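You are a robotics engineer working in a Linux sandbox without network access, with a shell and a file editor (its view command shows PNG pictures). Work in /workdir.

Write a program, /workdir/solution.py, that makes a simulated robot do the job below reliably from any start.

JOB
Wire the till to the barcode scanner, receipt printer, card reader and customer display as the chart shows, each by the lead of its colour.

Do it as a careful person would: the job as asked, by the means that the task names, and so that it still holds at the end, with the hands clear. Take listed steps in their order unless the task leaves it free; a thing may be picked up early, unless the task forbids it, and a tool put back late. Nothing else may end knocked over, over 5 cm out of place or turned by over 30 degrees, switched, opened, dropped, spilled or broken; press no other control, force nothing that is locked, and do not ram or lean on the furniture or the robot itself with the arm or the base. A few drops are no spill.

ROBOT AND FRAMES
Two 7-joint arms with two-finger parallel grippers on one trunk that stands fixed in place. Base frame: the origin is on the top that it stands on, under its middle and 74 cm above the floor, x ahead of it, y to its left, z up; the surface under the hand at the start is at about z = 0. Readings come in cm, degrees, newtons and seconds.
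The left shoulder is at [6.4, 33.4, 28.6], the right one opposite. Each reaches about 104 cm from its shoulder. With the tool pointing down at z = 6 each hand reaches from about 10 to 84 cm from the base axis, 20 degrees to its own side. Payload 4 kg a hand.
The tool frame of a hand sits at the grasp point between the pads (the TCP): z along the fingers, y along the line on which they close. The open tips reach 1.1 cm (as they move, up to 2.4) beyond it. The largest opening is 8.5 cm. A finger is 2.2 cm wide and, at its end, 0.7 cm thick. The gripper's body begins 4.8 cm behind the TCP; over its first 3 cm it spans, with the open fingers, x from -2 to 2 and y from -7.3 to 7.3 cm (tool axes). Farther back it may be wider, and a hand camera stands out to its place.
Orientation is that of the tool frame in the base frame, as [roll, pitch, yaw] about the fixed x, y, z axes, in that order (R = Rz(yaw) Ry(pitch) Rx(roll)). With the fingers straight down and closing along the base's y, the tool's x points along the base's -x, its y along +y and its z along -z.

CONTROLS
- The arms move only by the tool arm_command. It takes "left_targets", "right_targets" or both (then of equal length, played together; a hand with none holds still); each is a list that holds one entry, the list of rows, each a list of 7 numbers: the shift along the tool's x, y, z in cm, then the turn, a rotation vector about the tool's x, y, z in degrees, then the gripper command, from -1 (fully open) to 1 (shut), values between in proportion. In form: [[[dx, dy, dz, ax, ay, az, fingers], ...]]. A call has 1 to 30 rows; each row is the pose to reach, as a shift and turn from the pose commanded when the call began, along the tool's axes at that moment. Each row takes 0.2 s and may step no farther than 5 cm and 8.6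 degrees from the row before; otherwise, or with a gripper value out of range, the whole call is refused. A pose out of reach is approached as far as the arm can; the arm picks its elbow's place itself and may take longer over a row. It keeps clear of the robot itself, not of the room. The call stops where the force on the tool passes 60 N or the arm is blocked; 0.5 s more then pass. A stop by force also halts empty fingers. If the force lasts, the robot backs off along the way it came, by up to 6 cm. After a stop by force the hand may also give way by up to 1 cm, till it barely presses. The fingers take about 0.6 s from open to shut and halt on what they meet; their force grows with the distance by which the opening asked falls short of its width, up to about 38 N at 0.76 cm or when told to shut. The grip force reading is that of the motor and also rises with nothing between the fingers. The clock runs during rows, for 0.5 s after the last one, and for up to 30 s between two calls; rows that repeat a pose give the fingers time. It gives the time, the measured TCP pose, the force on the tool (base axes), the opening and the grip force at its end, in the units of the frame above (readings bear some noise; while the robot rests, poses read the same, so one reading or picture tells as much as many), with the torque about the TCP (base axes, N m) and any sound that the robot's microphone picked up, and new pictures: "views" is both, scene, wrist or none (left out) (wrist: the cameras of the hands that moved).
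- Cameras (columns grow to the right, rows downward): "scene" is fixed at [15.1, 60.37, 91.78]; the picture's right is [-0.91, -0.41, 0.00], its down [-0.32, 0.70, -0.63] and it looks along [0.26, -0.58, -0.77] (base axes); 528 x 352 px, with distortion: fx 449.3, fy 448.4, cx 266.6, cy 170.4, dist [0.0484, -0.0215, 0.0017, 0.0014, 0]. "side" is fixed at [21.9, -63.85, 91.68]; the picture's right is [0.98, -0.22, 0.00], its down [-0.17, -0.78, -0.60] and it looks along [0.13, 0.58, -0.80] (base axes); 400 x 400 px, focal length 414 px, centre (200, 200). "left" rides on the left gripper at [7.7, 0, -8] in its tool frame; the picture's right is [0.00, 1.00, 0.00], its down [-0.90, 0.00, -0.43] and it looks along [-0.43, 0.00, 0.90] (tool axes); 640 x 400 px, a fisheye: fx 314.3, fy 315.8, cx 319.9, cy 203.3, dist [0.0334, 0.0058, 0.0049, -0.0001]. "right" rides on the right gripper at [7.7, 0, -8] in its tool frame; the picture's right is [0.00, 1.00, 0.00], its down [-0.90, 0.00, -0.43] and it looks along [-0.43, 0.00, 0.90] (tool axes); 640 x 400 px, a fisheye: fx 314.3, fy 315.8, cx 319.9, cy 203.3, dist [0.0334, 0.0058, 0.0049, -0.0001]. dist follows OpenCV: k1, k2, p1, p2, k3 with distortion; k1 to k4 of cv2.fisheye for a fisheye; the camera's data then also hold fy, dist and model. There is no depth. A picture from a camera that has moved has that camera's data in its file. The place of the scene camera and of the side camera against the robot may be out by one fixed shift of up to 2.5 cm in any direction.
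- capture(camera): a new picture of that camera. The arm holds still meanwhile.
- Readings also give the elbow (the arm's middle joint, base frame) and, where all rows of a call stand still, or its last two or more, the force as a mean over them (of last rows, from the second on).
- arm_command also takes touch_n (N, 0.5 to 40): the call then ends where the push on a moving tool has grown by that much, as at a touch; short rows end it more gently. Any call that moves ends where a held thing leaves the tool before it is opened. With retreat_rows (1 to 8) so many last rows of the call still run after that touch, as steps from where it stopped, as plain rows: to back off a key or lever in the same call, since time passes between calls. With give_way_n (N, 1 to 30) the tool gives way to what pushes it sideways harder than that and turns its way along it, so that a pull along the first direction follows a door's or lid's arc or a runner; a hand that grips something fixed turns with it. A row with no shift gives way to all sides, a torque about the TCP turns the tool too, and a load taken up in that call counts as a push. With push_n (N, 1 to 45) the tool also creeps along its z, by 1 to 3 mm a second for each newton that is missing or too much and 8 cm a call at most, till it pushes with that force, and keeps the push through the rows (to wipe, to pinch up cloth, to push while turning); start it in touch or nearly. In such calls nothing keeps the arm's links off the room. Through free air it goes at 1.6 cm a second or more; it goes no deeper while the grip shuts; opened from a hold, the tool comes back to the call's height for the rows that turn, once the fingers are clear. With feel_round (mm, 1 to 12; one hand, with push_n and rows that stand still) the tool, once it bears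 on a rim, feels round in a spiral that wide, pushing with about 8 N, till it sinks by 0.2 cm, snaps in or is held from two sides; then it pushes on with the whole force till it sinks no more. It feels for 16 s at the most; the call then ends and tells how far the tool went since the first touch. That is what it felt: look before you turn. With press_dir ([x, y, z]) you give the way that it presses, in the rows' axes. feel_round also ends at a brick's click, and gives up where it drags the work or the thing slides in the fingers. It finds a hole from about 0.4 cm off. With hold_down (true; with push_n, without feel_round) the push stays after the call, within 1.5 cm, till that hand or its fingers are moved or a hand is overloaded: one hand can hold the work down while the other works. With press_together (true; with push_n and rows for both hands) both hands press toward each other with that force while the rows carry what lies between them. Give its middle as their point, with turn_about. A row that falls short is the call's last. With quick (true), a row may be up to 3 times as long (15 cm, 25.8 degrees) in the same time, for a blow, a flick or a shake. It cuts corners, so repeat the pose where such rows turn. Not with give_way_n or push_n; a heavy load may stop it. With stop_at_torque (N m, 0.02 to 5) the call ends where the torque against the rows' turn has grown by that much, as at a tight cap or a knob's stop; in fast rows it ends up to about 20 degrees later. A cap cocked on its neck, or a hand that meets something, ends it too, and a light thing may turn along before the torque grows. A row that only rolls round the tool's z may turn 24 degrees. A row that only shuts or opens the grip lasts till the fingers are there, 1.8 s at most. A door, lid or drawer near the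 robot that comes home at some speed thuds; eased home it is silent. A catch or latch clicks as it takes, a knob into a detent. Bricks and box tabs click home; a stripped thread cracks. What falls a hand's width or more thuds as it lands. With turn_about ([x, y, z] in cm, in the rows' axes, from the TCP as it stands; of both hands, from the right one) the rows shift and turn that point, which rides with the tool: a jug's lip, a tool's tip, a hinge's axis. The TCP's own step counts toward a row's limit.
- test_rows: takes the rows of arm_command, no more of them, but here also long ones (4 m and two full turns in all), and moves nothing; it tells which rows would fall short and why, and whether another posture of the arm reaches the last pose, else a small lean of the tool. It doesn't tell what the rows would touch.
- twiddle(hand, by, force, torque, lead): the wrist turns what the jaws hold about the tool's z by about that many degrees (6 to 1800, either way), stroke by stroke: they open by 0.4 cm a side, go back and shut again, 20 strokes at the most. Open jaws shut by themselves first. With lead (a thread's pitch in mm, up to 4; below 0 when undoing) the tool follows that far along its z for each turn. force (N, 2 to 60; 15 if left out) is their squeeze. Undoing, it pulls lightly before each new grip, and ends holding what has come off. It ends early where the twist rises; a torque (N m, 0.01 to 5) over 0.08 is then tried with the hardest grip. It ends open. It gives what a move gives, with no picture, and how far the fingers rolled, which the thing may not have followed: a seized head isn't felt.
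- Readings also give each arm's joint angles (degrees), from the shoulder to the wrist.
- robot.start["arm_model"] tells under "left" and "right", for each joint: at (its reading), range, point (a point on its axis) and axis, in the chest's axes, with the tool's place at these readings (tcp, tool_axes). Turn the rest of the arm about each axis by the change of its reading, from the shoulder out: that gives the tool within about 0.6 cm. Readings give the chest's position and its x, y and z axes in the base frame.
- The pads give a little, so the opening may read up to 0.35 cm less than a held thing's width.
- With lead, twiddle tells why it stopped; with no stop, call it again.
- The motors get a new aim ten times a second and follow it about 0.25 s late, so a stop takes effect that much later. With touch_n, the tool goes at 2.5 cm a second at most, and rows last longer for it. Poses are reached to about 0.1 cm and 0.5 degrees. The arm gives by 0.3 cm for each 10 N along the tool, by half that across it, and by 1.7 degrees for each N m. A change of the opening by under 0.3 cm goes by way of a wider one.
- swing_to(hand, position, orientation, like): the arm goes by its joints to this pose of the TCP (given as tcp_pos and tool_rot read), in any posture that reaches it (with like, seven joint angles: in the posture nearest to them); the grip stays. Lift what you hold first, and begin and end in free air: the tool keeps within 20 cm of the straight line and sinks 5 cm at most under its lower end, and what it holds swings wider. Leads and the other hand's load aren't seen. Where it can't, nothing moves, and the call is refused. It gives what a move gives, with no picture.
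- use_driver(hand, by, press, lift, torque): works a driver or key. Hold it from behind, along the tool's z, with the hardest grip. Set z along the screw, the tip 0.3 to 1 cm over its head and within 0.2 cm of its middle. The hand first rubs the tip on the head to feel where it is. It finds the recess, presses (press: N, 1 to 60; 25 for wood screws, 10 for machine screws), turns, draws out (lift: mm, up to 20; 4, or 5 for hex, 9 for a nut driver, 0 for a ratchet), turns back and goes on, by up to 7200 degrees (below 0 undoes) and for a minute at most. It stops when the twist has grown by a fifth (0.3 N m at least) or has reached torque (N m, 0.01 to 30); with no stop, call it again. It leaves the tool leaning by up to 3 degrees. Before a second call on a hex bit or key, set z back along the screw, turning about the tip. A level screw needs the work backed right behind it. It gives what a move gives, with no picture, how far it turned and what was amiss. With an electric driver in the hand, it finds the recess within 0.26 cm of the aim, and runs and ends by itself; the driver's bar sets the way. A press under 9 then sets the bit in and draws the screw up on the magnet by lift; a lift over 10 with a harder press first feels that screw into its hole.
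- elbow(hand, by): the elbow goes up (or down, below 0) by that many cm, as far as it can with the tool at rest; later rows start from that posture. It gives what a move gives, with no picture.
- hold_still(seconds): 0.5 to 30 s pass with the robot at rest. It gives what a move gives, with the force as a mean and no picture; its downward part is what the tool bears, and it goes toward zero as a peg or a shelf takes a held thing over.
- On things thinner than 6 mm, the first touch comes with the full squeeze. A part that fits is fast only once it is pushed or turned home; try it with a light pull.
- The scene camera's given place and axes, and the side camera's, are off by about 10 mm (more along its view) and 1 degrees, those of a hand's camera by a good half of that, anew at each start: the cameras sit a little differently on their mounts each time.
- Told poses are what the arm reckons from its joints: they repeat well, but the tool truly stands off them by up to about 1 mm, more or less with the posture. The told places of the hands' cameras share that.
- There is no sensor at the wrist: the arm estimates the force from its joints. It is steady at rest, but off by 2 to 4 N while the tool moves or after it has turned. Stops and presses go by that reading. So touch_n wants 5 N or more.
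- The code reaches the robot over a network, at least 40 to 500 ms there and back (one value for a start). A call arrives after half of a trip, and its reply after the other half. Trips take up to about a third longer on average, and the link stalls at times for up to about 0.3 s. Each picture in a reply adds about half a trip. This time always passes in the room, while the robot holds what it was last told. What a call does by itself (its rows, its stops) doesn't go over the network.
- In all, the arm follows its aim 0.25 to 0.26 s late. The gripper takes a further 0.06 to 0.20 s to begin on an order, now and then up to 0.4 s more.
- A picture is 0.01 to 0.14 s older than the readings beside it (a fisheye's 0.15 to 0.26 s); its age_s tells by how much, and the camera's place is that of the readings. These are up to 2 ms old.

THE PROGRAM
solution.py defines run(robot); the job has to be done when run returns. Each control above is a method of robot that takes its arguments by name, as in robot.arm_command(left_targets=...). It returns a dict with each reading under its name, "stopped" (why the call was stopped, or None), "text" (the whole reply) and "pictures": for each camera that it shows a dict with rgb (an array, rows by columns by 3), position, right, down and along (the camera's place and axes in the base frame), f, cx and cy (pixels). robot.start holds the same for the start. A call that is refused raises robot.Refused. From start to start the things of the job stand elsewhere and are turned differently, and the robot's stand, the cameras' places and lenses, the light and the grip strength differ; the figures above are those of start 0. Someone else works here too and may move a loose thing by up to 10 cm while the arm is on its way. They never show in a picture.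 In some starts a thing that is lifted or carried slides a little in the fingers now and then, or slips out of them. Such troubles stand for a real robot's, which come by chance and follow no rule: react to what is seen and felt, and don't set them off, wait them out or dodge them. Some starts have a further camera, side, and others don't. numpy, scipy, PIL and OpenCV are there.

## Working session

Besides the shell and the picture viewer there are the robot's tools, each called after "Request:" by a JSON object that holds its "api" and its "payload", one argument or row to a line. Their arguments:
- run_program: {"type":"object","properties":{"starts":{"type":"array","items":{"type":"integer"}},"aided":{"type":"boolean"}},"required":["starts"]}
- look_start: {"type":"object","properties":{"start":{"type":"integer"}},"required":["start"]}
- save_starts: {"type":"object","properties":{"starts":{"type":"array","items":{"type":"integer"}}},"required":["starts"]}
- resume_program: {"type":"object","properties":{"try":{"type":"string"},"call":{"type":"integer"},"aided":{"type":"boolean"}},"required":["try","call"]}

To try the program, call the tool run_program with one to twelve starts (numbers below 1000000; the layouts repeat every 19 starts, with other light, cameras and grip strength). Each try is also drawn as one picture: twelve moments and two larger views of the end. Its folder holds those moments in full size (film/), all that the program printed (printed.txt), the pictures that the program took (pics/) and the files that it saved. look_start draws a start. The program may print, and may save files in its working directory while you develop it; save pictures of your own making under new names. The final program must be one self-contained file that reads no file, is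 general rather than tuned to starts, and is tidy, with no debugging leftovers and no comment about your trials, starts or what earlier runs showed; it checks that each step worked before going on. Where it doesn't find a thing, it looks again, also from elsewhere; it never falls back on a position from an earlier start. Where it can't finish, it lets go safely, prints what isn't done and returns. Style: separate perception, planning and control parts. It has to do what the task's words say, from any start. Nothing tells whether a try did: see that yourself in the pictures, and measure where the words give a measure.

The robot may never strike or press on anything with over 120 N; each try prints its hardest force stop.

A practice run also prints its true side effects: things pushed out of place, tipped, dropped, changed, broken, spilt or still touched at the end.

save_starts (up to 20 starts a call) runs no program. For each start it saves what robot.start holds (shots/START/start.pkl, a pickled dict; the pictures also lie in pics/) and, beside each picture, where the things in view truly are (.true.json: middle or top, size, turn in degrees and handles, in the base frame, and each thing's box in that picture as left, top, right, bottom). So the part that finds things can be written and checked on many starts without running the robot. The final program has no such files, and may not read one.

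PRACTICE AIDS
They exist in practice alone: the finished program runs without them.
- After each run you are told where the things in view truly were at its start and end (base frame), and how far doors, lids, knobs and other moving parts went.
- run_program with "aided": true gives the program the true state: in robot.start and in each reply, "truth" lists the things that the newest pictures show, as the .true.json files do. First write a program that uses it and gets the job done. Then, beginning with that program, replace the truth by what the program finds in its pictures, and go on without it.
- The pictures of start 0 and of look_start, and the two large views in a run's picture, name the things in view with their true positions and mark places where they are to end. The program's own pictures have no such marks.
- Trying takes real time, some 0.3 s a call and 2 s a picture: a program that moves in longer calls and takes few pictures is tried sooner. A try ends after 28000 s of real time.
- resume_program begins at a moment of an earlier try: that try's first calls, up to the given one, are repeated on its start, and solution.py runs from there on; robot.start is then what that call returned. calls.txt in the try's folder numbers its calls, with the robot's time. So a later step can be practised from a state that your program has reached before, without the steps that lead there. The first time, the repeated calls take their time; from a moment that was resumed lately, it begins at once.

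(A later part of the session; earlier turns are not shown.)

```bash
cd /workdir && cat src/i_job*
```

```text
# ======================================================================================
# Control: the job
# ======================================================================================

MOST_STEPS = 60
MOST_SINK, MOST_PITCH = 0.6, 6.0        # how far a plug may have slipped in the fingers and still go in


@dataclass
class Load:
    """What a hand holds: the plug and the grasp as they were on the desk, and the plug in the tool frame."""
    arm: Arm
    plug: Plug
    grasp: Grasp
    in_hand: Pose


class Wiring:
    def __init__(self, robot):
        self.rig, self.bench = Rig(robot), Bench()
        self.failures = Counter()
        self.presses = Counter()
        self.pops = 0           # how many plugs had been heard to come out at the last check
        self.load = None

    # ---- finding things ----

    def first_look(self, arm):
        """Looks over the hand's half of the desk, and finds the camera's place from the fingers."""
        shots = [(self.rig.robot.start["pictures"][arm.hand], arm.pose)]
        for place in ((30.0, 22.0, 24.0), (26.0, 26.0, 20.0), (30.0, 18.0, 30.0)):
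            arm.travel(tool_pose(on_side(arm.hand, place), 0.0, 8.0))
            shots.insert(0, (arm.picture(), arm.pose))
            arm.camera = calibrate_camera(shots)
            if arm.camera is not None:
                return View(shots[0][0], arm.camera, arm.opening)
        raise Setback(f"the {arm.hand} camera doesn't show its fingers clearly")

    def survey(self):
        """Finds the eight sockets, and reads their labels from close by to see which belong together."""
        bench, looked = self.bench, []

        def look_from(*poses):
            view = self.rig.look_from(*poses)
            print("survey view", poses[0].p.round(), len(bench.sockets), view is not None)
            if view is not None:
                bench.note_sockets(view)

        for arm in sorted(self.rig.arms.values(), key=lambda arm: abs(arm.pose.p[1])):
            view = self.first_look(arm)
            bench.note_sockets(view)
            bench.note_plugs(view)
        for back, margin in ((6.0, 0.6), (4.0, 0.4), (3.0, 0.2)):
            while not bench.row() and len(looked) < 16:
                looked.append(next_row_view(bench, looked))
                look_from(looked[-1])
            for socket in bench.lookalikes():
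                look_from(*(socket_view_pose(socket, 0.0, back, 6.0 + back, lean) for lean in (25.0, 12.0)))
            if bench.work_out_wiring(margin):
                return bench.note_drapes()
        raise Setback("the sockets and their labels weren't all found")

    def search(self, colours):
        """Looks over the desk until a plug of one of the colours is found, at last a doubtful one."""
        bench, views = self.bench, []

        def found():
            return any(plug.colour in colours for plug in bench.plugs)

        for pose in search_poses(bench):
            view = None if found() else self.rig.look_from(pose)
            if view is not None:
                print("search", colours, pose.p.round())
                bench.note_plugs(view)
                views.append(view)
        for view in views:
            if not found():
                bench.note_plugs(view, lenient=True)
        for colour in () if found() else sorted(colours):
            bench.suppose_plug(views, colour)

    def look_again(self, plug, view):
        """The plug as the view shows it; None if it is no longer there."""
        if view is not None:
            self.bench.note_plugs(view)
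        same = (seen for seen in self.bench.plugs if seen.colour == plug.colour and seen.view is view
                and np.linalg.norm(seen.pose.p - plug.pose.p) < 2.5
                and abs(wrap(seen.pose.heading - plug.pose.heading)) < 25.0)
        seen = min(same, key=lambda seen: np.linalg.norm(seen.pose.p - plug.pose.p), default=None)
        if seen is None:
            self.bench.plugs = [other for other in self.bench.plugs if other is not plug]
            self.bench.missed.append(plug)
            print("  stale", [(p.pose.p.round(1), round(p.pose.heading), round(p.score, 2)) for p in self.bench.plugs if p.colour == plug.colour])
        return seen

    def check_ports(self):
        """Looks at all plugged ports; gives those that weren't seen to hold their plug.

        These count as empty where as many plugs were heard to come out.
        """
        unsure, self.pops = set(self.bench.filled), self.rig.heard("pop")
        for port, aside in product(sorted(unsure, key=lambda port: self.bench.ports[port].p[1]), (0.0, 8.0, -8.0)):
            if port in unsure & self.bench.filled:
                view = self.rig.look_from(socket_view_pose(self.bench.ports[port], aside, 6.0, 20.0, -8.0))
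                unsure = {other for other in unsure if not self.bench.check(other, view)}
        if len(unsure & self.bench.filled) <= self.plugs_lost():
            self.bench.filled -= unsure
        return unsure

    def plugs_lost(self):
        """How many more ports count as filled than plugs were heard to go in and stay."""
        return len(self.bench.filled) - self.rig.heard("snap") + self.rig.heard("pop")

    # ---- taking a plug and laying it down ----

    def grip(self, arm, plug, grasp):
        """Shuts the fingers in the grasp, and checks by their width that they hold something."""
        self.bench.tried.append(grasp.frame.p)
        arm.close_on(grasp.tool, grasp)
        print("  grip", plug.pose.step_to(grasp.frame).round(1)[[0, 1, 5]], round(grasp.opening, 2), round(grasp.crowding, 2), "width", arm.opening)
        if arm.opening < 0.1:
            raise Setback(f"the fingers missed the {plug.colour} lead")
        self.load = Load(arm, plug, grasp, square_in_hand(arm.pose, plug))

    def lift(self):
        arm, plug = self.load.arm, self.load.plug
        self.bench.tried.pop()
        self.bench.forget(plug)
        arm.reach(arm.pose.shifted(lift_off(plug, self.load.grasp)), step=0.8, rest=0)
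        arm.rise(LIFT_HEIGHT, step=2.0)
        if plug.colour in self.bench.drapes:
            self.rig.arms[other_hand(arm.hand)].park()
            print("  undrape", self.bench.drapes)
            for pose in undraping_route(self.bench, arm.pose, self.bench.drapes.pop(plug.colour)):
                arm.move(pose, rest=0)

    def ungrip(self):
        """Leaves the gripped plug where it lies, with the hand close above it."""
        arm, self.load = self.load.arm, None
        arm.release()
        arm.rise(CLOSE_HEIGHT)

    def regrip(self, views):
        """Takes a plug that lies on its edge anew, with the hand rolled."""
        arm, plug = self.load.arm, self.load.plug
        roll = 0.0 if plug.shape.round else roll_of(views, plug)
        print("  roll", roll)
        if abs(roll) < 8.0:
            self.load = None
        else:
            self.rig.arms[other_hand(arm.hand)].park()
            grasp = rolled_grasp(self.bench, arm, plug, roll)
            if grasp is not None:
                self.ungrip()
                self.grip(arm, replace(plug, pose=at_height(plug.pose, rolled(plug, roll).pose.p[2])), grasp)
                if arm.holds(grasp.width):
                    return
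            self.bench.forget(plug)
        raise Setback(f"the fingers don't hold the {plug.colour} plug by its sides")

    def hand_over(self, plan):
        """Passes the load to the other hand."""
        giver, plug, taker = self.load.arm, self.load.plug, self.rig.arms[plan.taker.hand]
        hold = handover_grasps(plug)[1]
        giver.carry([plan.offer], then=backed(plan.offer, 12.0))
        giver.reach(plan.offer)
        taker.travel(plan.taker.route[0], plan.taker.joints)
        try:
            taker.close_on(plan.take, hold)
            print("  taken", taker.opening, giver.opening, taker.reading("contact_force"), giver.reading("contact_force"), plan.take.step_to(taker.pose).round(2))
            if not taker.holds(hold.width):
                raise Setback(f"the {taker.hand} hand didn't get hold of the {plug.colour} plug")
            self.load = Load(taker, plug, hold, square_in_hand(hold.tool, plug))
        finally:
            idle = giver if self.load.arm is taker else taker
            idle.release()
            idle.move(backed(idle.pose, 12.0), step=1.0, rest=0)
            idle.park()

    def turn_over(self, socket):
        """Gets a plug that lies on its narrow side into a hand the right way round."""
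        arm, plug = self.load.arm, self.load.plug
        plan = plan_handover(self.bench, plug, socket, self.rig.joints)
        print("  handover", plan and (plan.giver.hand, plan.offer.p.round(), round(plan.giver.cost, 1), round(plan.taker.cost, 1)))
        if plan is None:
            self.lift()
            self.put_away(margin=14.0)
            raise Setback(f"there was no room to turn the {plug.colour} plug over")
        self.ungrip()
        plug = fit_on_side([arm.look()], plug)
        giver, grasp = self.rig.take(plan.giver), handover_grasps(plug)[0]
        self.grip(giver, plug, grasp)
        if not giver.holds(grasp.width):
            self.load = None
            raise Setback(f"the {plug.colour} plug no longer lies on its side")
        self.lift()
        self.hand_over(plan)

    def look_closer(self, arm, plug, grasp):
        """From just above the grasp: the plug's place made surer, and the views that show it."""
        arm.reach(at_height(grasp.tool, CLOSE_HEIGHT), opening=grasp.opening)
        views = [plug.view, arm.look()]
        seen = fit_on_desk(views[1:], plug)
        if seen.score < DOUBTFUL or np.linalg.norm(seen.pose.p - plug.pose.p) > 0.8:
            self.bench.note_plugs(views[1])
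            raise Setback(f"the {plug.colour} plug has moved")
        both = fit_on_desk(views, seen)
        across = plug.pose.step_to(both.pose) * (0.3, 1, 0, 0, 0, 1)
        return replace(plug, pose=plug.pose.nudged(across)), views

    def pick(self, arm, plug, grasp, views, socket):
        """Lifts the plug by its narrow sides; the fingers' width tells how it lies."""
        self.grip(arm, plug, grasp)
        if not plug.shape.round and arm.holds(plug.shape.height):
            return self.turn_over(socket)
        if not arm.holds(grasp.width):
            self.regrip(views)
        self.lift()

    def set_down(self, tool, plug):
        """Lowers the load to the tool's pose or until it touches, and notes where the plug should now lie."""
        arm, self.load = self.load.arm, None
        arm.move(tool.shifted(0.1 * UP), step=0.6, touch_n=8.0)
        arm.release()
        arm.move(backed(arm.pose, APPROACH), rest=0)
        if plug is not None:
            self.bench.plugs.append(replace(plug, twin=None, score=SURE + 0.1))

    def put_away(self, margin=7.0):
        """Lays the load down on a clear spot near the hand, if it can by the margin away from the appliances."""
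        arm = self.load.arm
        arm.rise()
        laying = plan_laying(self.bench, arm.look(), self.load, margin)
        if laying is None:
            raise Setback(f"there is no clear spot for the {self.load.plug.colour} plug")
        route, there = laying
        print("  put away", there.pose.p.round(1))
        for pose in route[:-1]:
            arm.reach(pose, rest=0)
        self.set_down(route[-1], there)

    def let_go(self):
        """Lays down whatever a hand still holds, and lifts both hands clear."""
        if self.load is not None and self.load.arm.opening > 0.15:
            with suppress(Setback):
                self.put_away()
        self.load = None
        for arm in self.rig.arms.values():
            if arm.asked_opening == 0.0:
                if arm.opening > 0.15 and arm.pose.p[2] > 3.5:
                    arm.move(at_height(arm.pose, 2.7), step=1.0, touch_n=8.0)
                arm.release()
            arm.rise()

    def rake(self, arm, start, end):
        self.bench.tried.append(start.p)
        arm.reach(start.shifted(2.5 * UP), opening=0.0, step=3.0)
        arm.move(start, step=0.4, touch_n=6.0)
        arm.move(at_height(end, min(arm.pose.p[2], end.p[2] + 0.3)), step=0.6, touch_n=15.0)
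        arm.move(arm.pose.shifted(0.4 * (start.p - end.p) / np.linalg.norm(start.p - end.p)), rest=0)
        arm.move(at_height(arm.pose, 8.0), opening=0.5, rest=0)

    def shift(self, move, plug, result):
        """Carries out a manoeuvre on the plug, which is then expected at the result."""
        print("  shift" if move.grasp else "  rake", round(move.cost, 2), move.route[0].p.round(1), move.route[-1].p.round(1), move.task.hand, round(plug.score, 2))
        arm = self.rig.take(move.task)
        self.bench.shifts[plug.colour] += 1
        if move.grasp is None:
            self.rake(arm, *move.route)
            self.bench.forget(plug)
            self.bench.plugs.append(result)
        else:
            self.grip(arm, plug, move.grasp)
            self.bench.forget(plug)
            if not all(arm.move(pose, step=1.0, rest=0, touch_n=9.0) for pose in move.route[1:-1]):
                self.set_down(at_height(arm.pose, move.route[-1].p[2]), None)
                raise Setback(f"the {plug.colour} lead is caught")
            self.set_down(move.route[-1], result)

    def worth_it(self, move, port):
        """Whether to risk a manoeuvre; a poor one is taken only after the port has been put off."""
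        return move is not None and move.cost < 2.0 + self.failures[port]

    def free(self, plug, port):
        """Moves a plug that can't be taken to its socket from where it lies; a view from aside shows more cable."""
        socket = self.bench.ports[port]
        move = plan_manoeuvre(self.bench, plug, socket, self.rig.able_at(plug.pose.p))
        if move is None or move.cost > 0.55:
            seen = self.look_again(plug, self.rig.look_from(*overhead_poses(plug)[1:]))
            print("  aside", move and move.cost, seen is not None)
            move = cheapest(move, seen and plan_manoeuvre(self.bench, seen, socket, self.rig.able_at(plug.pose.p)))
        if not self.worth_it(move, port):
            self.bench.forget(plug)
            raise Setback(f"there is no way to get at the {plug.colour} plug")
        self.shift(move, plug, move.result)

    def dig_out(self, plug, port, view):
        """Draws a lead by its cable from under what hides its plug, and looks for that plug there."""
        move = plan_tug(self.bench, view, plug.colour, plug.pose.p, self.rig.joints)
        if not self.worth_it(move, port):
            raise Setback(f"there is no way to uncover the {plug.colour} plug")
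        self.shift(move, plug, None)
        view = self.rig.look_from(*overhead_poses(replace(move.result, pose=at_height(move.grasp.frame, 0.5))))
        if view is not None:
            self.bench.note_plugs(view)

    def clear_socket(self, socket):
        """Draws away any cable that hangs before a socket."""
        for _ in range(3):
            view = self.rig.look_from(socket_view_pose(socket, 0.0, 5.0, 20.0, -8.0))
            colour = view and cable_before(view, socket)
            print("  before socket", colour)
            move = colour and plan_tug(self.bench, view, colour, socket.p, self.rig.joints)
            if move is None or move.cost > 2.0:
                return
            self.shift(move, Plug(colour, level_pose(socket.p, 0.0)), None)

    # ---- plugging in ----

    def sight_socket(self, port):
        """Carries the plug to where the hand sees its socket, and measures that anew."""
        arm = self.load.arm
        side = np.copysign(7.0, seated_pose(self.bench.ports[port]).local(arm.pose.p)[1])
        for aside, back, height in ((side, 7.0, TRAVEL_HEIGHT), (-side, 7.0, TRAVEL_HEIGHT), (side, 14.0, 22.0)):
            socket = self.bench.ports[port]
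            arm.carry([socket_view_pose(socket, y, back, height) for y in (aside, -aside, 0.0)],
                      then=seated_pose(socket) @ self.load.in_hand.inverse())
            ok = self.bench.refresh(port, arm.look())
            print("  sight", ok, socket.p.round(2), round(socket.heading, 1), self.bench.ports[port].p.round(2), round(self.bench.ports[port].heading, 1))
            if ok:
                return

    def line_up(self, socket):
        """Brings the plug before the socket, and from there measures the hole and how the plug sits."""
        load, arm, plug = self.load, self.load.arm, self.load.plug
        arm.reach(seated_pose(socket, 3.5).shifted(6.0 * UP) @ load.in_hand.inverse(), step=3.0, rest=0)
        front = seated_pose(socket, plug.shape.tip + 1.4) @ load.in_hand.inverse()
        arm.reach(front.nudged([0.0, 0.3 * arm.camera.true.p[1], 0.0, 0.0, 0.0, 0.0]), step=1.0, touch_n=15.0)
        view = arm.look()
        slip = slip_of(view, replace(plug, pose=load.in_hand)) if arm.holds(load.grasp.width) else None
        print("  slip", slip and np.round(slip, 2), arm.opening)
        if slip is None or abs(slip[0]) > MOST_SINK or abs(slip[1]) > MOST_PITCH:
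            raise Setback(f"the {plug.colour} plug has slipped in the fingers")
        load.in_hand = load.in_hand.shifted((slip[0] - np.clip(slip[0], -0.06, 0.06)) * UP)
        seen = measure_between_fingers(view, socket, replace(plug, pose=view.tool @ load.in_hand))
        print("  line up", seen and seated_pose(socket).step_to(seated_pose(seen)).round(2))
        if seen is None:
            raise Setback(f"the {plug.colour} plug's socket isn't where it was")
        return seen

    def sweep(self, socket):
        """Comes down close before the socket, to press any cable that hangs there out of the way."""
        tip = socket.shape.tip
        for short, z in ((tip + 1.4, 2.4), (tip + 0.3, 2.4), (tip + 0.3, -1.1), (tip + 0.3, 0.0)):
            pose = seated_pose(socket, short).shifted(z * UP) @ self.load.in_hand.inverse()
            self.load.arm.move(pose, step=0.6, touch_n=8.0)

    def push_home(self, socket):
        """Pushes the plug in until it snaps; a loose device first slides back against the rail."""
        arm, in_hand, tip = self.load.arm, self.load.in_hand, socket.shape.tip
        snaps = self.rig.heard("snap")
        for short, step in ((tip + 0.3, 0.5), (tip - 0.3, 0.2)):
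            arm.move(seated_pose(socket, short) @ in_hand.inverse(), step=step)
        pushes = [{"push_n": 20.0}] * 2 + [{"push_n": 24.0, "feel_round": 4.0}, {"push_n": 26.0}]
        while pushes and seated_pose(socket).local((arm.pose @ in_hand).p)[0] < 3.5:
            before = arm.pose
            arm.push(ahead(socket.heading), **pushes[0])
            print("  push", pushes[0], seated_pose(socket).step_to(arm.pose @ in_hand).round(2), arm.reading("contact_force"), self.rig.sounds[-1])
            if self.rig.heard("snap") > snaps:
                return True
            if (arm.pose.p - before.p) @ ahead(socket.heading) < 0.5:
                pushes.pop(0)
        return False

    def plug_in(self, port):
        bench, arm = self.bench, self.load.arm
        for again in (False, True):
            self.sight_socket(port)
            socket = self.line_up(bench.ports[port])
            if again:
                self.sweep(socket)
            if self.push_home(socket):
                break
            arm.move(arm.pose.shifted(-4.0 * ahead(socket.heading)), step=0.6)
            arm.rise(LIFT_HEIGHT)
        else:
            self.let_go()
            if port[1] == TILL:
                self.clear_socket(socket)
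            raise Setback(f"the {port[0]} plug didn't go home in the {port[1]}")
        bench.filled.add(port)
        bench.shifts[port[0]] = 0
        in_hand, self.load = self.load.in_hand, None
        self.leave_seated(arm, in_hand, port, socket)

    def press_home(self, port):
        """Takes hold of a plug that a pull has left askew or proud of its socket, and pushes it fully home."""
        socket = self.bench.ports[port]
        plug = Plug(port[0], seated_pose(socket, self.bench.proud[port]))
        grasp = body_grasps(plug, (-0.7,))[0]
        tool = grasp.tool.shifted((SOCKET_HEIGHT - plug.shape.height / 2) * UP)
        task = assign(through(socket_view_pose(socket), at_height(tool, LIFT_HEIGHT), tool), self.rig.joints)
        self.presses[port] += 1
        print("  press", port, self.bench.proud[port], task and task.hand)
        if task is not None:
            arm = self.rig.take(task)
            arm.reach(at_height(tool, LIFT_HEIGHT), opening=grasp.opening, rest=0)
            arm.close_on(tool, grasp)
            in_hand = square_in_hand(arm.pose, plug)
            if arm.opening < 0.1:
                self.bench.filled.discard(port)
            if not arm.holds(grasp.width):
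                arm.release()
                raise Setback(f"the fingers didn't get hold of the {port[0]} plug in the {port[1]}")
            arm.push(ahead(socket.heading), push_n=15.0)
            print("  pressed", seated_pose(socket).step_to(arm.pose @ in_hand).round(2), arm.reading("contact_force"))
            self.leave_seated(arm, in_hand, port, socket)

    def leave_seated(self, arm, in_hand, port, socket):
        """Lets go of a plug that was pushed home, and looks at how it sits and at what lies before it."""
        slid = (arm.pose @ in_hand).p - seated_pose(socket).p
        self.bench.ports[port] = replace(socket, p=socket.p + slid * (1, 1, 0))
        arm.release()
        arm.move(arm.pose.shifted(6.0 * UP - 0.8 * ahead(socket.heading)), rest=0)
        arm.move(socket_view_pose(socket, 0.0, 9.0, 22.0, -8.0), step=4.0, rest=0)
        view = arm.look()
        self.bench.check(port, view, just_pressed=True)
        self.bench.note_plugs(view)

    # ---- the whole ----

    def connect(self, plug, port):
        """One step toward having this plug in this port."""
        task = assign(plugging_route(plug, self.bench.ports[port]), self.rig.able_at(plug.pose.p))
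        print(port, plug.pose.p.round(1), round(plug.pose.heading), round(plug.score, 2), task and (task.hand, round(task.cost, 1)))
        arm = task and self.rig.take(task)
        view = arm.look() if arm else self.rig.look_from(*overhead_poses(plug))
        seen = self.look_again(plug, view)
        grasp = arm and seen and direct_grasp(self.bench, [view], seen, slack=0.6)
        if grasp is not None:
            seen, views = self.look_closer(arm, seen, grasp)
            grasp = direct_grasp(self.bench, views, seen)
        if grasp is not None:
            self.pick(arm, seen, grasp, views, self.bench.ports[port])
            self.plug_in(port)
        elif seen is not None:
            self.free(seen, port)
        elif view is not None and self.bench.buried(plug):
            self.dig_out(plug, port, view)

    def step(self):
        """Goes on with the port that suits best; a lead that is half done comes first."""
        bench = self.bench
        wanted = {colour for colour, _ in bench.open_ports()}
        half_done = {colour for colour in wanted if len(bench.open_ports(colour)) == 1 and not self.failures[colour]}
        self.search(half_done or wanted)
        self.failures.update(half_done - {plug.colour for plug in bench.plugs})
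        task = next_task(bench, self.failures, self.rig.joints)
        if task is None:
            self.failures["search"] += 1
            raise Setback("no loose plug is in sight")
        plug, port = task
        try:
            self.connect(plug, port)
        except Setback:
            self.failures[port] += 1
            raise

    def work(self):
        """Does the job; gives the ports that aren't known to hold their plug."""
        self.survey()
        for port, s in self.bench.ports.items():
            print(port, s.p.round(2), round(s.heading, 1), round(s.error, 2))
        for _ in range(MOST_STEPS):
            try:
                if not self.bench.open_ports() or self.rig.heard("pop") > self.pops and self.plugs_lost() > 0:
                    unsure = self.check_ports()
                proud = [port for port in self.bench.proud if self.presses[port] < 2]
                if self.bench.open_ports():
                    self.step()
                elif not proud:
                    return sorted(unsure.union(self.bench.proud))
                else:
                    for port in proud:
                        self.press_home(port)
            except Setback as setback:
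                print("  SETBACK", setback)
                self.let_go()
                if self.failures["search"] > 1:
                    break
        return self.bench.open_ports()


def run(robot):
    job = Wiring(robot)
    try:
        missing = [f"the {colour} lead isn't seen to be home in the {end}" for colour, end in job.work()]
    except Setback as setback:
        missing = [str(setback)]
    with suppress(Setback):
        job.let_go()
    print("Not done: " + "; ".join(missing) if missing else "All four leads are plugged in at both ends.")
```

```bash
cd /workdir && cat src/a_head.py src/b_view.py
```

```text
"""Wire a till to its four devices with the coloured leads that lie in front of them.

Lengths are in cm, angles in degrees, forces in N. A heading is a direction on the desk,
counted from the base's x toward its y.
"""
from collections import Counter
from contextlib import suppress
from dataclasses import dataclass, field, replace
from functools import cache, cached_property, reduce
from itertools import combinations, islice, permutations, product

import cv2
import numpy as np
from scipy import ndimage
from scipy.optimize import least_squares
from scipy.spatial.transform import Rotation
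from scipy.special import ndtr

HANDS = ("left", "right")
TILL, DEVICE = "till", "device"     # the two ends of a lead
UP = np.array([0.0, 0.0, 1.0])


# ======================================================================================
# Geometry and the parts' dimensions
# ======================================================================================

@dataclass(frozen=True)
class Shape:
    """A type of plug and its hole. The plug's origin is the middle of its body, x toward the tip."""
    length: float
    width: float
    height: float
    tip: float
    hole: tuple
    round: bool = False


FLAT = Shape(2.6, 1.7, 1.1, 1.0, (1.33, 0.58))
BLOCK = Shape(2.6, 1.6, 1.4, 1.4, (1.32, 0.92))
BARREL = Shape(2.6, 1.2, 1.2, 1.1, (0.68, 0.68), round=True)
SHAPES = {"red": FLAT, "yellow": FLAT, "blue": BLOCK, "green": BARREL}
COLOURS = tuple(SHAPES)
BOOT = (1.1, 0.42, 0.26)        # strain relief: length, radius at the body and at the cable
CABLE_RADIUS = 0.2
LEAD_REACH = 45.0               # how far apart the two plugs of a lead may be taken
NEARLY_TAUT = 53.0              # how much of a lead can be drawn straight without a pull on its plugs
SOCKET_HEIGHT = 2.8
PLATE = (3.22, 2.49)
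STRIPE = (3.4, 0.62, -1.78)     # a device's colour stripe: width, height, middle under the hole
FRONT_HEIGHT, DEPTH = 6.1, 14.0
# What stands round a socket: its width, and the setback and height of its tall part.
TILL_OUTLINE = (7.8, 6.5, 19.5)
DEVICE_OUTLINES = {"red": (8.5, 3.0, 13.2), "yellow": (12.5, 2.5, 9.5),
                   "blue": (9.5, 1.5, 8.1), "green": (10.5, 3.0, 14.6)}
PAD_HALF = 1.1


def wrap(angle):
    return (np.asarray(angle, float) + 180.0) % 360.0 - 180.0


def ahead(heading):
    return np.array([np.cos(np.radians(heading)), np.sin(np.radians(heading)), 0.0])


def leftward(heading):
    return ahead(heading + 90.0)


def turn(rotvec):
    return Rotation.from_rotvec(rotvec, degrees=True).as_matrix()


def grid(*axes):
    return np.stack(np.meshgrid(*axes, indexing="ij"), -1).reshape(-1, len(axes))


@dataclass(frozen=True)
class Pose:
    """A frame: its origin p and its axes as the columns of R."""
    p: np.ndarray
    R: np.ndarray

    def __matmul__(self, other):
        return Pose(self.p + self.R @ other.p, self.R @ other.R)

    def inverse(self):
        return Pose(-self.R.T @ self.p, self.R.T)

    def carry(self, points):
        return np.asarray(points) @ self.R.T + self.p

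    def local(self, points):
        return (np.asarray(points) - self.p) @ self.R

    def shifted(self, by):
        return Pose(self.p + by, self.R)

    def nudged(self, step):
        """Moved by a shift and a rotation vector, both in the frame's own axes."""
        return self @ Pose(np.asarray(step[:3], float), turn(step[3:]))

    def step_to(self, other):
        d = self.inverse() @ other
        return np.r_[d.p, Rotation.from_matrix(d.R).as_rotvec(degrees=True)]

    @property
    def heading(self):
        return float(np.degrees(np.arctan2(self.R[1, 0], self.R[0, 0])))


def level_pose(p, heading):
    return Pose(np.asarray(p, float), turn([0.0, 0.0, heading]))


def at_height(pose, z):
    return pose.shifted((z - pose.p[2]) * UP)


def tool_pose(p, heading, lean=0.0):
    """Fingers down (leant forward by lean), with the camera behind them looking along heading."""
    return Pose(np.asarray(p, float), turn([0.0, 0.0, heading]) @ turn([0.0, 180.0 - lean, 0.0]))


def backed(tool, by):
    """The tool drawn back along its fingers."""
    return tool.shifted(-by * tool.R[:, 2])


def tool_heading(pose):
    return float(wrap(pose.heading + 180.0))


def finger_reach(opening):
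    """How far the finger tips stand beyond the TCP; they swing on links."""
    link = 5.715
    return 2.35 - link + np.sqrt(link ** 2 - (opening / 2 - 0.6) ** 2)


# ======================================================================================
# Perception: pictures
# ======================================================================================

def remap(image, uv):
    """The image's values at any array of pixel places; zero outside."""
    flat = np.asarray(uv, np.float32).reshape(-1, 2)
    rows = -(-len(flat) // 4096)
    padded = np.zeros((rows * 4096, 2), np.float32)
    padded[:len(flat)] = flat
    out = cv2.remap(image, padded.reshape(rows, 4096, 2), None, cv2.INTER_LINEAR)
    return out.reshape(-1, *image.shape[2:])[:len(flat)].reshape(*uv.shape[:-1], *image.shape[2:])


def blur(image, sigma):
    return cv2.GaussianBlur(np.asarray(image, np.float32), (0, 0), sigma)


class Lens:
    """A hand camera's fisheye."""

    def __init__(self, picture):
        self.f = np.array([picture["f"], picture.get("fy", picture["f"])], float)
        self.c = np.array([picture["cx"], picture["cy"]], float)
        self.k = np.r_[np.asarray(picture.get("dist", np.zeros(4)), float)[3::-1], 1.0]

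    def project(self, points):
        r = np.hypot(points[..., 0], points[..., 1]) + 1e-9
        angle = np.arctan2(r, points[..., 2])
        return points[..., :2] * (angle * np.polyval(self.k, angle ** 2) / r)[..., None] * self.f + self.c

    def rays(self, uv):
        xy = (np.asarray(uv, float) - self.c) / self.f
        r = np.linalg.norm(xy, axis=-1) + 1e-9
        angle = r
        for _ in range(6):
            angle = r / np.polyval(self.k, angle ** 2)
        return np.concatenate([xy * (np.sin(angle) / r)[..., None], np.cos(angle)[..., None]], -1)


def told_camera(picture):
    axes = np.column_stack([picture["right"], picture["down"], picture["along"]])
    return Pose(np.asarray(picture["position"], float), Rotation.from_matrix(axes).as_matrix())


def log_chroma(rgb):
    logs = np.log(blur(rgb, 0.7) + 8.0)
    return logs[..., [0, 2]] - logs[..., 1:2]


def desk_chroma(pictures):
    """The chroma of the brown desk, against which all colours are judged."""
    c = np.concatenate([log_chroma(p["rgb"])[::3, ::3].reshape(-1, 2) for p in pictures])
    brown = c[(c[:, 0] > 0.05) & (c[:, 1] < -0.08) & (c[:, 0] - c[:, 1] > 0.22) & (c[:, 1] > -0.65)]
    middle = np.median(brown, axis=0)
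    return np.median(brown[np.linalg.norm(brown - middle, axis=1) < 0.12], axis=0)


def colourfulness(chroma):
    """For each lead colour: about 1 on that colour, 0 on the desk, on greys and on other colours."""
    u, v = chroma[..., 0], chroma[..., 1]
    raw = {"red": (u - 0.08 - 0.6 * np.maximum(-v, 0.0) - np.maximum(v - 0.35, 0.0)) / 0.45,
           "yellow": (-v - 0.06 - np.maximum(np.abs(u) - 0.15, 0.0)) / 0.45,
           "green": (-u - 0.12 - 1.1 * np.maximum(v + 0.05, 0.0)) / 0.55,
           "blue": np.minimum((v - 0.6 * u - 0.6) / 0.4, (-u - 0.1) / 0.2)}
    return {name: np.clip(value, 0.0, 1.5).astype(np.float32) for name, value in raw.items()}


@dataclass
class Camera:
    """What is known of one hand's camera: its told and its true place in the tool frame."""
    lens: Lens
    told: Pose
    true: Pose
    desk: np.ndarray


class View:
    """A hand camera's picture, with the camera's true place in the base frame."""

    def __init__(self, picture, camera, opening):
        self.rgb = np.asarray(picture["rgb"], np.float32)
        self.camera, self.opening = camera, opening
        self.tool = told_camera(picture) @ camera.told.inverse()
        self.pose = self.tool @ camera.true

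    def project(self, points):
        return self.camera.lens.project(self.pose.local(points))

    def rays(self, uv):
        return self.camera.lens.rays(uv) @ self.pose.R.T

    def sample(self, image, points):
        return remap(image, self.project(points))

    def distance(self, point):
        return float(np.linalg.norm(point - self.pose.p))

    def on_desk(self, point):
        """The place on the desk that lies behind a point, as the camera sees it."""
        return self.pose.p + (point - self.pose.p) * self.pose.p[2] / (self.pose.p[2] - point[2])

    def sees(self, points):
        return self.sample(self.free, points) > 0.99

    def plane(self, z, reach, pitch):
        """A square grid of points at one height, round the place under the camera."""
        span = np.arange(-reach, reach, pitch)
        return (grid(span, span, [z]) + self.pose.p * (1, 1, 0)).reshape(len(span), len(span), 3)

    @cached_property
    def chroma(self):
        return log_chroma(self.rgb) - self.camera.desk.astype(np.float32)

    @cached_property
    def colour(self):
        return colourfulness(self.chroma)

    @cached_property
    def any_colour(self):
        return np.max(list(self.colour.values()), axis=0)

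    @cached_property
    def near_colour(self):
        """Each colour's map widened over its blurred fringe."""
        return {name: cv2.dilate(image, np.ones((3, 3))) for name, image in self.colour.items()}

    @cached_property
    def depth_inside(self):
        """For each colour, how many pixels deep inside a patch of that colour each pixel lies."""
        return {name: cv2.distanceTransform((image * self.free > 0.4).astype(np.uint8), cv2.DIST_L2, 5)
                for name, image in self.colour.items()}

    @cached_property
    def things(self):
        """Over 0.5 where the picture shows anything but the desk: lead colours and greys."""
        desk = self.camera.desk.astype(np.float32)
        return np.maximum(self.any_colour, 0.75 * (self.chroma @ -desk) / (desk @ desk))

    @cached_property
    def light(self):
        return np.log(self.rgb.mean(axis=2) + 8.0)

    @cached_property
    def free(self):
        """1 where the picture shows the room, 0 where it shows the hand's own fingers."""
        mask = np.zeros(self.rgb.shape[:2], np.uint8)
        mask[2:-2, 2:-2] = 1
        half, tip = self.opening / 2, finger_reach(self.opening)
        boxes = [((-1.1, 1.1), (half, half + 0.8), (tip - 3.8, tip)),
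                 ((-0.8, 0.8), (half + 0.7, half + 1.5), (tip - 3.8, tip - 0.2)),
                 ((-1.4, 1.4), (half + 0.15, half + 3.5), (tip - 5.2, tip - 3.3)),
                 ((-2.0, 2.0), (min(half, 1.0) + 0.3, 7.3), (-8.0, tip - 5.6))]
        for (xs, ys, zs), side in product(boxes, (-1, 1)):
            corners = grid(np.linspace(*xs, 3), side * np.linspace(*ys, 5), np.linspace(*zs, 3))
            uv = self.camera.lens.project(self.camera.true.local(corners))
            cv2.fillConvexPoly(mask, cv2.convexHull(np.round(uv * 16).astype(np.int32)), 0, shift=4)
        return mask.astype(np.float32)


def find_edges(image, uv, normals, reach):
    """Along each normal, the offset of the strongest fall of the image, and its steepness."""
    steps = np.arange(-reach, reach + 0.01, 0.5)
    profile = remap(image, uv[:, None] + steps[None, :, None] * normals[:, None])
    fall = -ndimage.gaussian_filter1d(profile, 1.5, axis=1, order=1, mode="nearest") * 2.0
    best = np.argmax((fall * (1.0 - 0.4 * np.abs(steps) / reach))[:, 1:-1], axis=1) + 1
    a, b, c = (fall[np.arange(len(uv)), best + k] for k in (-1, 0, 1))
    between = np.clip(0.5 * (a - c) / np.minimum(a - 2 * b + c, -1e-9), -1.0, 1.0)
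    return steps[best] + 0.5 * between, b


# ======================================================================================
# Perception: where the hand cameras sit, from the edges of the open fingers
# ======================================================================================

# Edges of the open finger on the tool's +y side: from, to, and the way from light to dark.
FINGER_EDGES = (((-1.1, 4.335, -2.0), (-1.1, 4.335, 0.8), (0, 1, 0)),
                ((-0.6, 4.285, 1.08), (0.6, 4.28, 1.08), (0, 1, 0)),
                ((1.1, 4.31, 0.87), (1.1, 4.42, 0.87), (0, 0, -1)),
                ((1.1, 4.49, -2.3), (1.1, 4.49, 0.6), (0, -1, 0)),
                ((1.1, 5.02, -2.3), (1.1, 5.02, -1.1), (0, 1, 0)))


def finger_edge_points():
    """Points on both fingers' edges, with the edges' directions and their dark sides."""
    parts = []
    for (a, b, dark), side in product(FINGER_EDGES, (-1, 1)):
        a, b, dark = (np.array(v, float) * (1, side, 1) for v in (a, b, dark))
        count = max(6, int(8 * np.linalg.norm(b - a)))
        parts.append(np.stack(np.broadcast_arrays(np.linspace(a, b, count), b - a, dark)))
    return np.concatenate(parts, axis=1)


def calibrate_camera(shots):
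    """The Camera from (picture, tool pose) pairs taken with the fingers wide open; None if unsure."""
    pictures = [picture for picture, _ in shots]
    lens = Lens(pictures[0])
    mounts = [tool.inverse() @ told_camera(picture) for picture, tool in shots]
    told = Pose(np.mean([m.p for m in mounts], axis=0),
                Rotation.from_matrix([m.R for m in mounts]).mean().as_matrix())
    light = np.mean([np.log(p["rgb"].mean(axis=2) + 8.0) for p in pictures], axis=0).astype(np.float32)
    points, along, dark = finger_edge_points()

    def image_edges(step):
        mount = told.nudged(step)
        uv, uv_along, uv_dark = (lens.project(mount.local(points + 0.01 * d)) for d in (0.0, along, dark))
        normals = (uv_along - uv)[:, ::-1] * (1, -1)
        normals *= np.sign(np.sum(normals * (uv_dark - uv), axis=1))[:, None]
        return uv, normals / np.linalg.norm(normals, axis=1)[:, None]

    step = np.zeros(6)
    for span, pitch, sigma in ((2.2, 0.2, 2.5), (0.3, 0.06, 1.3)):
        shifts = step[:3] + grid(*[np.arange(-span, span + 0.01, pitch)] * 3)
        uv = lens.project(told.local(points[::2])[None] - shifts[:, None])
        normals = image_edges(step)[1][::2] * sigma
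        soft = blur(light, sigma)
        fall = remap(soft, uv - normals) - remap(soft, uv + normals)
        step[:3] = shifts[np.argmax(np.tanh(fall / 0.2).mean(axis=1))]
    spread = np.array([1.0, 1.0, 1.0, 0.25, 0.25, 0.25])
    for reach in (5.0, 3.0, 2.0):
        uv, normals = image_edges(step)
        offsets, steepness = find_edges(light, uv, normals, reach)
        found, weight = uv + offsets[:, None] * normals, np.clip(steepness / 0.06, 0.0, 1.0)

        def misses(s):
            return np.sum((lens.project(told.nudged(s).local(points)) - found) * normals, axis=1)

        step = least_squares(lambda s: np.r_[misses(s) * weight, 0.4 * s / spread], step,
                             loss="soft_l1", f_scale=0.4).x
    if np.mean((np.abs(misses(step)) < 0.8) & (weight > 0.5)) < 0.6:
        return None
    return Camera(lens, told, told.nudged(step), desk_chroma(pictures))
```

```bash
cd /workdir && cat src/d_plugs.py
```

```text
# ======================================================================================
# Perception: plugs
# ======================================================================================

@dataclass(eq=False)
class Plug:
    """A plug: the pose of its body's middle, x toward the tip and z through a broad side."""
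    colour: str
    pose: Pose
    score: float = 0.0          # how well its outline fits the pictures, up to 1
    view: View = None           # the first of those pictures
    twin: Pose = None           # the lead's other plug, if it lies so close that their outlines merge

    @property
    def shape(self):
        return SHAPES[self.colour]


def prism(xs, widths, heights, is_round):
    """The corners of a box or a cone between two stations of the x axis."""
    angles = np.linspace(0.0, 2 * np.pi, 12, endpoint=False)
    section = np.column_stack([np.cos(angles), np.sin(angles)]) * 1.02 if is_round else grid([-1, 1], [-1, 1])
    return np.concatenate([np.column_stack([np.full(len(section), x), section * (w / 2, h / 2)])
                           for x, w, h in zip(xs, widths, heights)])


@cache
def plug_parts(shape):
    """The corners of the body, the boot and the metal tip."""
    half, boot = shape.length / 2, (2 * BOOT[1], 2 * CABLE_RADIUS)
    body = prism((-half, half), [shape.width] * 2, [shape.height] * 2, shape.round)
    if not shape.round:
        body = np.concatenate([body - 0.09 * np.sign(body) * (1 - axis) for axis in np.eye(3)])
    return (body,
            prism((-half, -half - BOOT[0] - 0.5), boot, boot, True),
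            prism((half, half + shape.tip), *[[size - 0.12] * 2 for size in shape.hole], shape.round))


def outside(points, corners):
    """How far 2-D points lie outside the convex hull of the corners; negative inside."""
    hull = corners[cv2.convexHull(corners.astype(np.float32), returnPoints=False)[:, 0]]
    normals = (np.roll(hull, -1, axis=0) - hull)[:, ::-1] * (1, -1)
    normals /= np.linalg.norm(normals, axis=1)[:, None] + 1e-12
    return (points @ normals.T - np.sum(hull * normals, axis=1)).max(axis=1)


def silhouette(view, plug, scale):
    """1 where the view shows the plug, taken to be so much larger."""
    mask = np.zeros_like(view.free)
    for part in plug_parts(plug.shape):
        outline = cv2.convexHull(np.round(view.project(plug.pose.carry(part * scale))).astype(np.int32))
        cv2.fillConvexPoly(mask, outline, 1.0)
    return mask


def thin_parts(view, colour, radius):
    """1 where a colour's patch is too narrow to hold a disc of that radius in pixels."""
    core = view.depth_inside[colour] > radius
    from_core = cv2.distanceTransform((~core).astype(np.uint8), cv2.DIST_L2, 5)
    return np.clip((from_core - radius - 1.5) / 1.5, 0.0, 1.0)


class PlugPatch:
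    """The pixels of one view round a plug, to be explained by the plug's outline."""

    def __init__(self, view, plug, margin=0.7):
        self.view, self.shape = view, plug.shape
        self.distance = view.distance(plug.pose.p)
        axis = (plug.pose.p - view.pose.p) / self.distance
        across = np.cross(axis, view.pose.R[:, 1])
        across /= np.linalg.norm(across)
        self.axes = np.column_stack([across, np.cross(axis, across), axis])
        self.pixel = self.distance / view.camera.lens.f[0]
        stride = max(1, round(0.06 / self.pixel))
        span = np.arange(-4.5, 4.5, stride * self.pixel) / self.pixel
        pixels = np.round(view.project(plug.pose.p)) + np.round(grid(span, span))
        points = self.flatten(view.rays(pixels))
        half = self.shape.length / 2
        zone = prism((-half - BOOT[0] + margin - 0.1, half + self.shape.tip - margin),
                     [self.shape.width] * 2, [self.shape.height] * 2, self.shape.round)
        near = outside(points, self.flatten(plug.pose.carry(zone) - view.pose.p)) < margin
        pixels, points = pixels[near], points[near]
        others = np.max([remap(view.near_colour[c], pixels) for c in COLOURS if c != plug.colour], axis=0)
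        keep = (remap(view.free, pixels) > 0.99) & (others < 0.33)
        self.share = keep.mean()
        if plug.twin is not None:
            for part in plug_parts(self.shape):
                keep &= outside(points, self.flatten(plug.twin.carry(part) - view.pose.p)) > 0.2
        self.pixels, self.points = pixels[keep], points[keep]
        self.seen = np.minimum(remap(view.colour[plug.colour], pixels), 1.0)[keep]
        self.cable = remap(thin_parts(view, plug.colour, 0.45 / self.pixel), pixels)[keep]

    def flatten(self, rays):
        d = rays @ self.axes
        return d[:, :2] / d[:, 2:] * self.distance

    def cover(self, pose, grow=0.0):
        """How much of each pixel the body, the boot and the tip fill."""
        body, boot, tip = (outside(self.points, self.flatten(pose.carry(part) - self.view.pose.p)) / self.pixel
                           for part in plug_parts(self.shape))
        body, boot, tip = ndtr((grow - body) / 1.2), ndtr((grow - boot) / 1.2), ndtr((-grow - tip) / 1.2)
        if pose.local(self.view.pose.p)[0] > self.shape.length / 2:
            return body * (1.0 - tip), boot * (1.0 - body), tip
        return body, boot * (1.0 - body), tip * (1.0 - body)

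    def misfit(self, pose, grow):
        body, boot, _ = self.cover(pose, grow)
        excess = body + boot - self.seen
        return np.where(excess < 0.0, excess * (1.0 - 0.85 * self.cable), excess)

    def score(self, pose, grow):
        """1 where the body is filled, the boot is filled, the rest is empty and the tip is grey."""
        body, boot, tip = self.cover(pose, grow)
        rest, filled = np.clip(1.0 - body - boot, 0.0, 1.0), np.minimum(self.seen / 0.6, 1.0)
        grey = np.linalg.norm(remap(self.view.chroma, self.pixels), axis=1) > 0.12

        def mean(values, weights):
            return (np.sum(values * weights ** 3) + 1.5) / (np.sum(weights ** 3) + 2.0)

        counts = 1.0 - 0.4 * self.cable
        marks = np.array([mean(filled, body), 0.15 + mean(filled, boot), mean(1.0 - filled, rest * counts),
                          0.4 + mean(grey * (1.0 - filled), tip * counts)])
        return float(1.0 - np.linalg.norm(np.maximum(1.0 - marks, 0.0)))


def fit_plug(views, plug, spread, rounds=2):
    """The plug moved to fit the views; spread is how far it may be off along and about its own axes."""
    spread = np.asarray(spread, float)
    loose, start = spread > 0, plug.pose

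    def placed(x):
        step = np.zeros(6)
        step[loose] = x[1:] * spread[loose]
        return start.nudged(step)

    x = np.zeros(1 + loose.sum())
    for _ in range(rounds):
        patches = [p for p in (PlugPatch(v, replace(plug, pose=placed(x))) for v in views) if p.share > 0.3]
        if not patches:
            return replace(plug, score=0.0)
        weights = [1.0 / (1.0 + (ndimage.uniform_filter1d(np.abs(p.misfit(placed(x), x[0])), 5) / 0.7) ** 4)
                   for p in patches]

        def misfit(x):
            return np.concatenate([p.misfit(placed(x), x[0]) * w for p, w in zip(patches, weights)]
                                  + [1.0 * x[1:], 2.0 * x[:1]])

        x = least_squares(misfit, x, method="lm", max_nfev=25 * len(x), ftol=1e-4, xtol=1e-4).x
    score = np.average([p.score(placed(x), x[0]) for p in patches], weights=[p.share ** 4 for p in patches])
    return replace(plug, pose=placed(x), score=float(score), view=views[0])


ON_DESK = (1.0, 1.0, 0.0, 0.0, 0.0, 20.0)
SURE, DOUBTFUL = 0.62, 0.4      # scores of a plug's outline
OUTLINE_BIAS = (0.1, 1.0)       # the sinking and pitching by which blur misleads about a held plug


def rolled(plug, angle):
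    """The plug as it would lie on the desk rolled by that angle."""
    height = np.abs(ahead(angle)[:2]) @ (plug.shape.height, plug.shape.width) / 2
    return replace(plug, pose=at_height(plug.pose, height).nudged([0, 0, 0, angle, 0, 0]))


def fit_on_side(views, plug):
    """The plug fitted as lying on a narrow side, but given with the level pose that it would have lying flat."""
    fit = fit_plug(views, rolled(plug, 90.0), (1.0, 0.0, 1.0, 0.0, 20.0, 0.0))
    return replace(fit, pose=at_height(level_pose(fit.pose.p, fit.pose.heading), plug.pose.p[2]))


def fit_on_desk(views, plug):
    """The plug fitted as lying flat or, where that is plainly better, on a narrow side."""
    flat = fit_plug(views, plug, ON_DESK)
    side = fit_on_side(views, plug) if plug.shape == FLAT and 0.3 < flat.score < SURE + 0.1 else flat
    return side if side.score > max(flat.score + 0.1, SURE + 0.1) else flat


def overlapping(a, b):
    """Whether two plugs' bodies can't both be where they are thought to be."""
    x, y, _ = np.abs(a.pose.local(b.pose.carry(grid([-0.9, 0.0, 0.9], [0.0], [0.0])))).T
    return bool(np.any((x < a.shape.length / 2) & (y < 0.72 * a.shape.width)))


def plug_guesses(view, colour, z):
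    """Level poses at that height for the patches of this colour that are too thick to be cable."""
    shape = SHAPES[colour]
    depth = blur(view.depth_inside[colour], 1.5)
    rows, columns = np.nonzero((depth == cv2.dilate(depth, np.ones((9, 9)))) & (depth > 1.8))
    rays = view.rays(np.column_stack([columns, rows]))
    reach = (z - view.pose.p[2]) / np.minimum(rays[:, 2], -1e-3)
    radius = depth[rows, columns] * reach / view.camera.lens.f[0]
    side = shape.width / 2 + 0.55
    probes = np.array([(x, y * shape.width, 1.0) for x in (-0.9, 0.0, 0.9) for y in (-0.3, 0.0, 0.3)]
                      + [(x, 0.0, 1.5) for x in (-1.8, -2.2, -2.6)] + [(2.1, 0.0, -3.0)]
                      + [(x, y, -0.7) for x in (-1.0, 0.0, 1.0) for y in (-side, side)]
                      + [(-2.3, y, -1.5) for y in (-0.7, 0.7)])
    x, y, heading = grid(*[np.arange(-1.5, 1.6, 0.25)] * 2, np.radians(np.arange(0.0, 360.0, 8.0))).T[..., None]
    offsets = np.stack(np.broadcast_arrays(x + probes[:, 0] * np.cos(heading) - probes[:, 1] * np.sin(heading),
                                           y + probes[:, 0] * np.sin(heading) + probes[:, 1] * np.cos(heading),
                                           0.0), -1)
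    soft, guesses = blur(np.minimum(view.colour[colour], 1.0) * view.free, 1.0), []
    for i in np.argsort(-radius):
        spot = view.pose.p + reach[i] * rays[i]
        if 0.36 < radius[i] < 1.8 and reach[i] < 60.0 and all(np.linalg.norm(spot - g.pose.p) > 1.2 for g in guesses):
            merit = view.sample(soft, spot + offsets) @ probes[:, 2]
            least = max(6.5, merit.max() - 3.0)
            for _ in range(4):
                best = np.argmax(merit)
                if merit[best] > least:
                    pose = level_pose(spot + (x[best, 0], y[best, 0], 0.0), np.degrees(heading[best, 0]))
                    guesses.append(Plug(colour, pose))
                    alike = (np.hypot(x - x[best], y - y[best]) < 1.05) & (np.cos(heading - heading[best]) > 0.0)
                    merit[alike[:, 0]] = 0.0
    return guesses


def find_plugs(view, colour):
    """Plugs of one colour that may lie on the desk, the likeliest first."""
    guesses = plug_guesses(view, colour, SHAPES[colour].height / 2)
    fits = [fit_on_desk([view], guess) for guess in guesses]
    for a, b in combinations(guesses, 2):
        if np.linalg.norm(a.pose.p - b.pose.p) < 3.4 and not overlapping(a, b):
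            a = fit_plug([view], replace(a, twin=b.pose), ON_DESK)
            b = fit_plug([view], replace(b, twin=a.pose), ON_DESK)
            if min(a.score, b.score) > SURE + 0.1 and not overlapping(a, b):
                fits += [replace(a, twin=b.pose), b]
    return sorted(fits, key=lambda plug: -plug.score)


def crossings(view, plug):
    """The stations along a plug at which a lead of another colour lies on it."""
    shape = plug.shape
    xs = np.arange(-shape.length / 2, shape.length / 2 + shape.tip, 0.1)
    top = plug.pose.carry(grid(xs, np.array([-0.3, 0.0, 0.3]) * shape.width, [shape.height / 2]))
    others = np.max([view.sample(view.colour[c], top) for c in COLOURS if c != plug.colour], axis=0)
    return xs[others.reshape(len(xs), -1).max(axis=1) > 0.6]


def slip_of(view, held):
    """How far a held plug's tip has sunk and how far the plug has pitched; None if it isn't seen.

    Three steps in the plug's width tell: the front of its body, the rear, and the end of its boot.
    """
    shape, pose = held.shape, view.tool @ held.pose
    half, top = shape.length / 2, shape.height / 2 - 0.04
    front, rear = ((half + 0.02, 0.0, top), (-half - 0.16, 0.0, -0.3)) if shape.round else (
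        (half - 0.12, 0.0, top), (-half - 0.09, 0.0, -top))
    marks = np.array([front, rear, (-half - BOOT[0] - 0.16, 0.0, 0.0)])
    level = np.percentile(view.sample(view.colour[held.colour], pose.carry(np.linspace(marks[0], marks[2], 20))), 70)
    if level < 0.3:
        return None
    image = np.clip(1.25 * view.colour[held.colour] / level - 0.15, 0.0, 1.0)
    scale = view.camera.lens.f[0] / view.distance(pose.p)
    strips = (0.2 if shape.round else 0.45, shape.width / 2 - 0.05, 0.55)
    offsets = [0.0]
    for uv, strip, sign, reach in zip(view.project(pose.carry(marks)), strips, (1, -1, -1), (16.0, 7.0, 6.0)):
        profile = cv2.blur(image, (2 * round(strip * scale) + 1, 1))
        offset, _ = find_edges(sign * blur(profile, 0.8), uv[None] + (0.0, offsets[-1]), np.array([[0.0, 1.0]]), reach)
        offsets.append(offsets[-1] + offset[0])

    def misses(slip):
        moved = pose.nudged([slip[0], 0.0, -slip[1], 0.0, -slip[2], 0.0])
        rows = view.project(moved.carry(marks))[:, 1] - view.project(pose.carry(marks))[:, 1]
        return np.r_[(rows - offsets[1:]) / (0.6, 1.2, 0.8), slip / (0.08, 0.3, 12.0)]

    _, sunk, pitch = least_squares(misses, np.zeros(3)).x
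    return sunk - (half + shape.tip) * np.sin(np.radians(pitch)) + OUTLINE_BIAS[0], pitch + OUTLINE_BIAS[1]


def roll_of(views, plug):
    """How far a plug lies rolled about its own axis, from -90 to 90."""
    fits = [fit_plug(views, rolled(plug, angle), (1.0, 1.0, 0.1, 20.0, 3.0, 20.0)) for angle in (0.0, -40.0, 40.0, 90.0)]
    best = max(fits, key=lambda fit: fit.score + 0.01 * (fit is fits[0]))
    return float(np.degrees(np.arctan(best.pose.R[2, 1] / best.pose.R[2, 2])))


# ======================================================================================
# Perception: cables
# ======================================================================================

def cable_spots(view, colour):
    """Level frames about a centimetre apart on what shows of a cable, each twice, facing both ways."""
    plane = view.plane(0.3, 26.0, 0.1)
    flat = view.sample(np.minimum(view.colour[colour], 1.0) * view.free, plane)
    xx, xy, yy = (ndimage.gaussian_filter(flat, 2.0, order=order) for order in ((2, 0), (1, 1), (0, 2)))
    thick = cv2.dilate(blur(flat, 5.0), np.ones((11, 11))) > 0.75
    ridge = np.minimum(np.hypot(xx - yy, 2 * xy), -xx - yy) * ~thick
    spots = []
    while ridge.max() > 0.04:
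        i, j = np.unravel_index(ridge.argmax(), ridge.shape)
        heading = np.degrees(np.arctan2(2 * xy[i, j], xx[i, j] - yy[i, j])) / 2
        spots += [level_pose(plane[i, j] * (1, 1, 0), heading + turned) for turned in (0.0, 180.0)]
        cv2.circle(ridge, (int(j), int(i)), 8, 0.0, -1)
    return spots


def cable_before(view, socket):
    """The colour of a lead whose cable runs close before the socket; None if there is none."""
    front = view.on_desk(socket.p - 1.2 * ahead(socket.heading))
    near = [colour for colour in COLOURS for spot in cable_spots(view, colour) if np.linalg.norm(spot.p - front) < 2.2]
    return max(set(near), key=near.count) if len(near) > 4 else None


def draped_on(view, socket, colour):
    """The points on top of a socket's appliance that are covered by a lead which runs up there from the desk."""
    patches = cv2.connectedComponents((view.near_colour[colour] * view.free > 0.5).astype(np.uint8))[1]

    def patches_at(xs, ys, z):
        points = grid(np.arange(*xs, 0.2), np.arange(*ys, 0.2), [z + CABLE_RADIUS])
        points = level_pose(socket.p * (1, 1, 0), socket.heading).carry(points)
        return points, ndimage.map_coordinates(patches, view.project(points).T[::-1], order=0)

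    top, on_top = patches_at((0.5, 9.0), (-3.0, 3.0), FRONT_HEIGHT)
    return top[(on_top > 0) & np.isin(on_top, patches_at((-10.0, -2.0), (-20.0, 20.0), 0.0)[1])]


def trace_cable(view, plug, length=20.0, step=0.5):
    """Level frames along the cable from the plug's boot on, x pointing back toward the plug."""
    point = plug.pose.carry((-plug.shape.length / 2 - BOOT[0], 0.0, 0.0)) * (1, 1, 0)
    heading, frames = plug.pose.heading, []
    evidence = np.maximum(np.minimum(view.colour[plug.colour], 1.0), 0.4 * np.minimum(view.any_colour, 1.0))
    bends, reaches = np.arange(-30.0, 31.0, 3.0), np.arange(0.3, 1.6, 0.2)
    for _ in range(int(length / step)):
        ways = np.array([ahead(heading + bend) for bend in bends])
        merit = view.sample(evidence, point + 0.3 * UP - reaches[:, None, None] * ways).mean(axis=0)
        best = np.argmax(ndimage.gaussian_filter1d(merit, 1.5) - 0.1 * (bends / 30.0) ** 2)
        if merit[best] < 0.35:
            break
        heading, point = heading + bends[best], point - step * ways[best]
        frames.append(level_pose(point, heading))
    return frames
```

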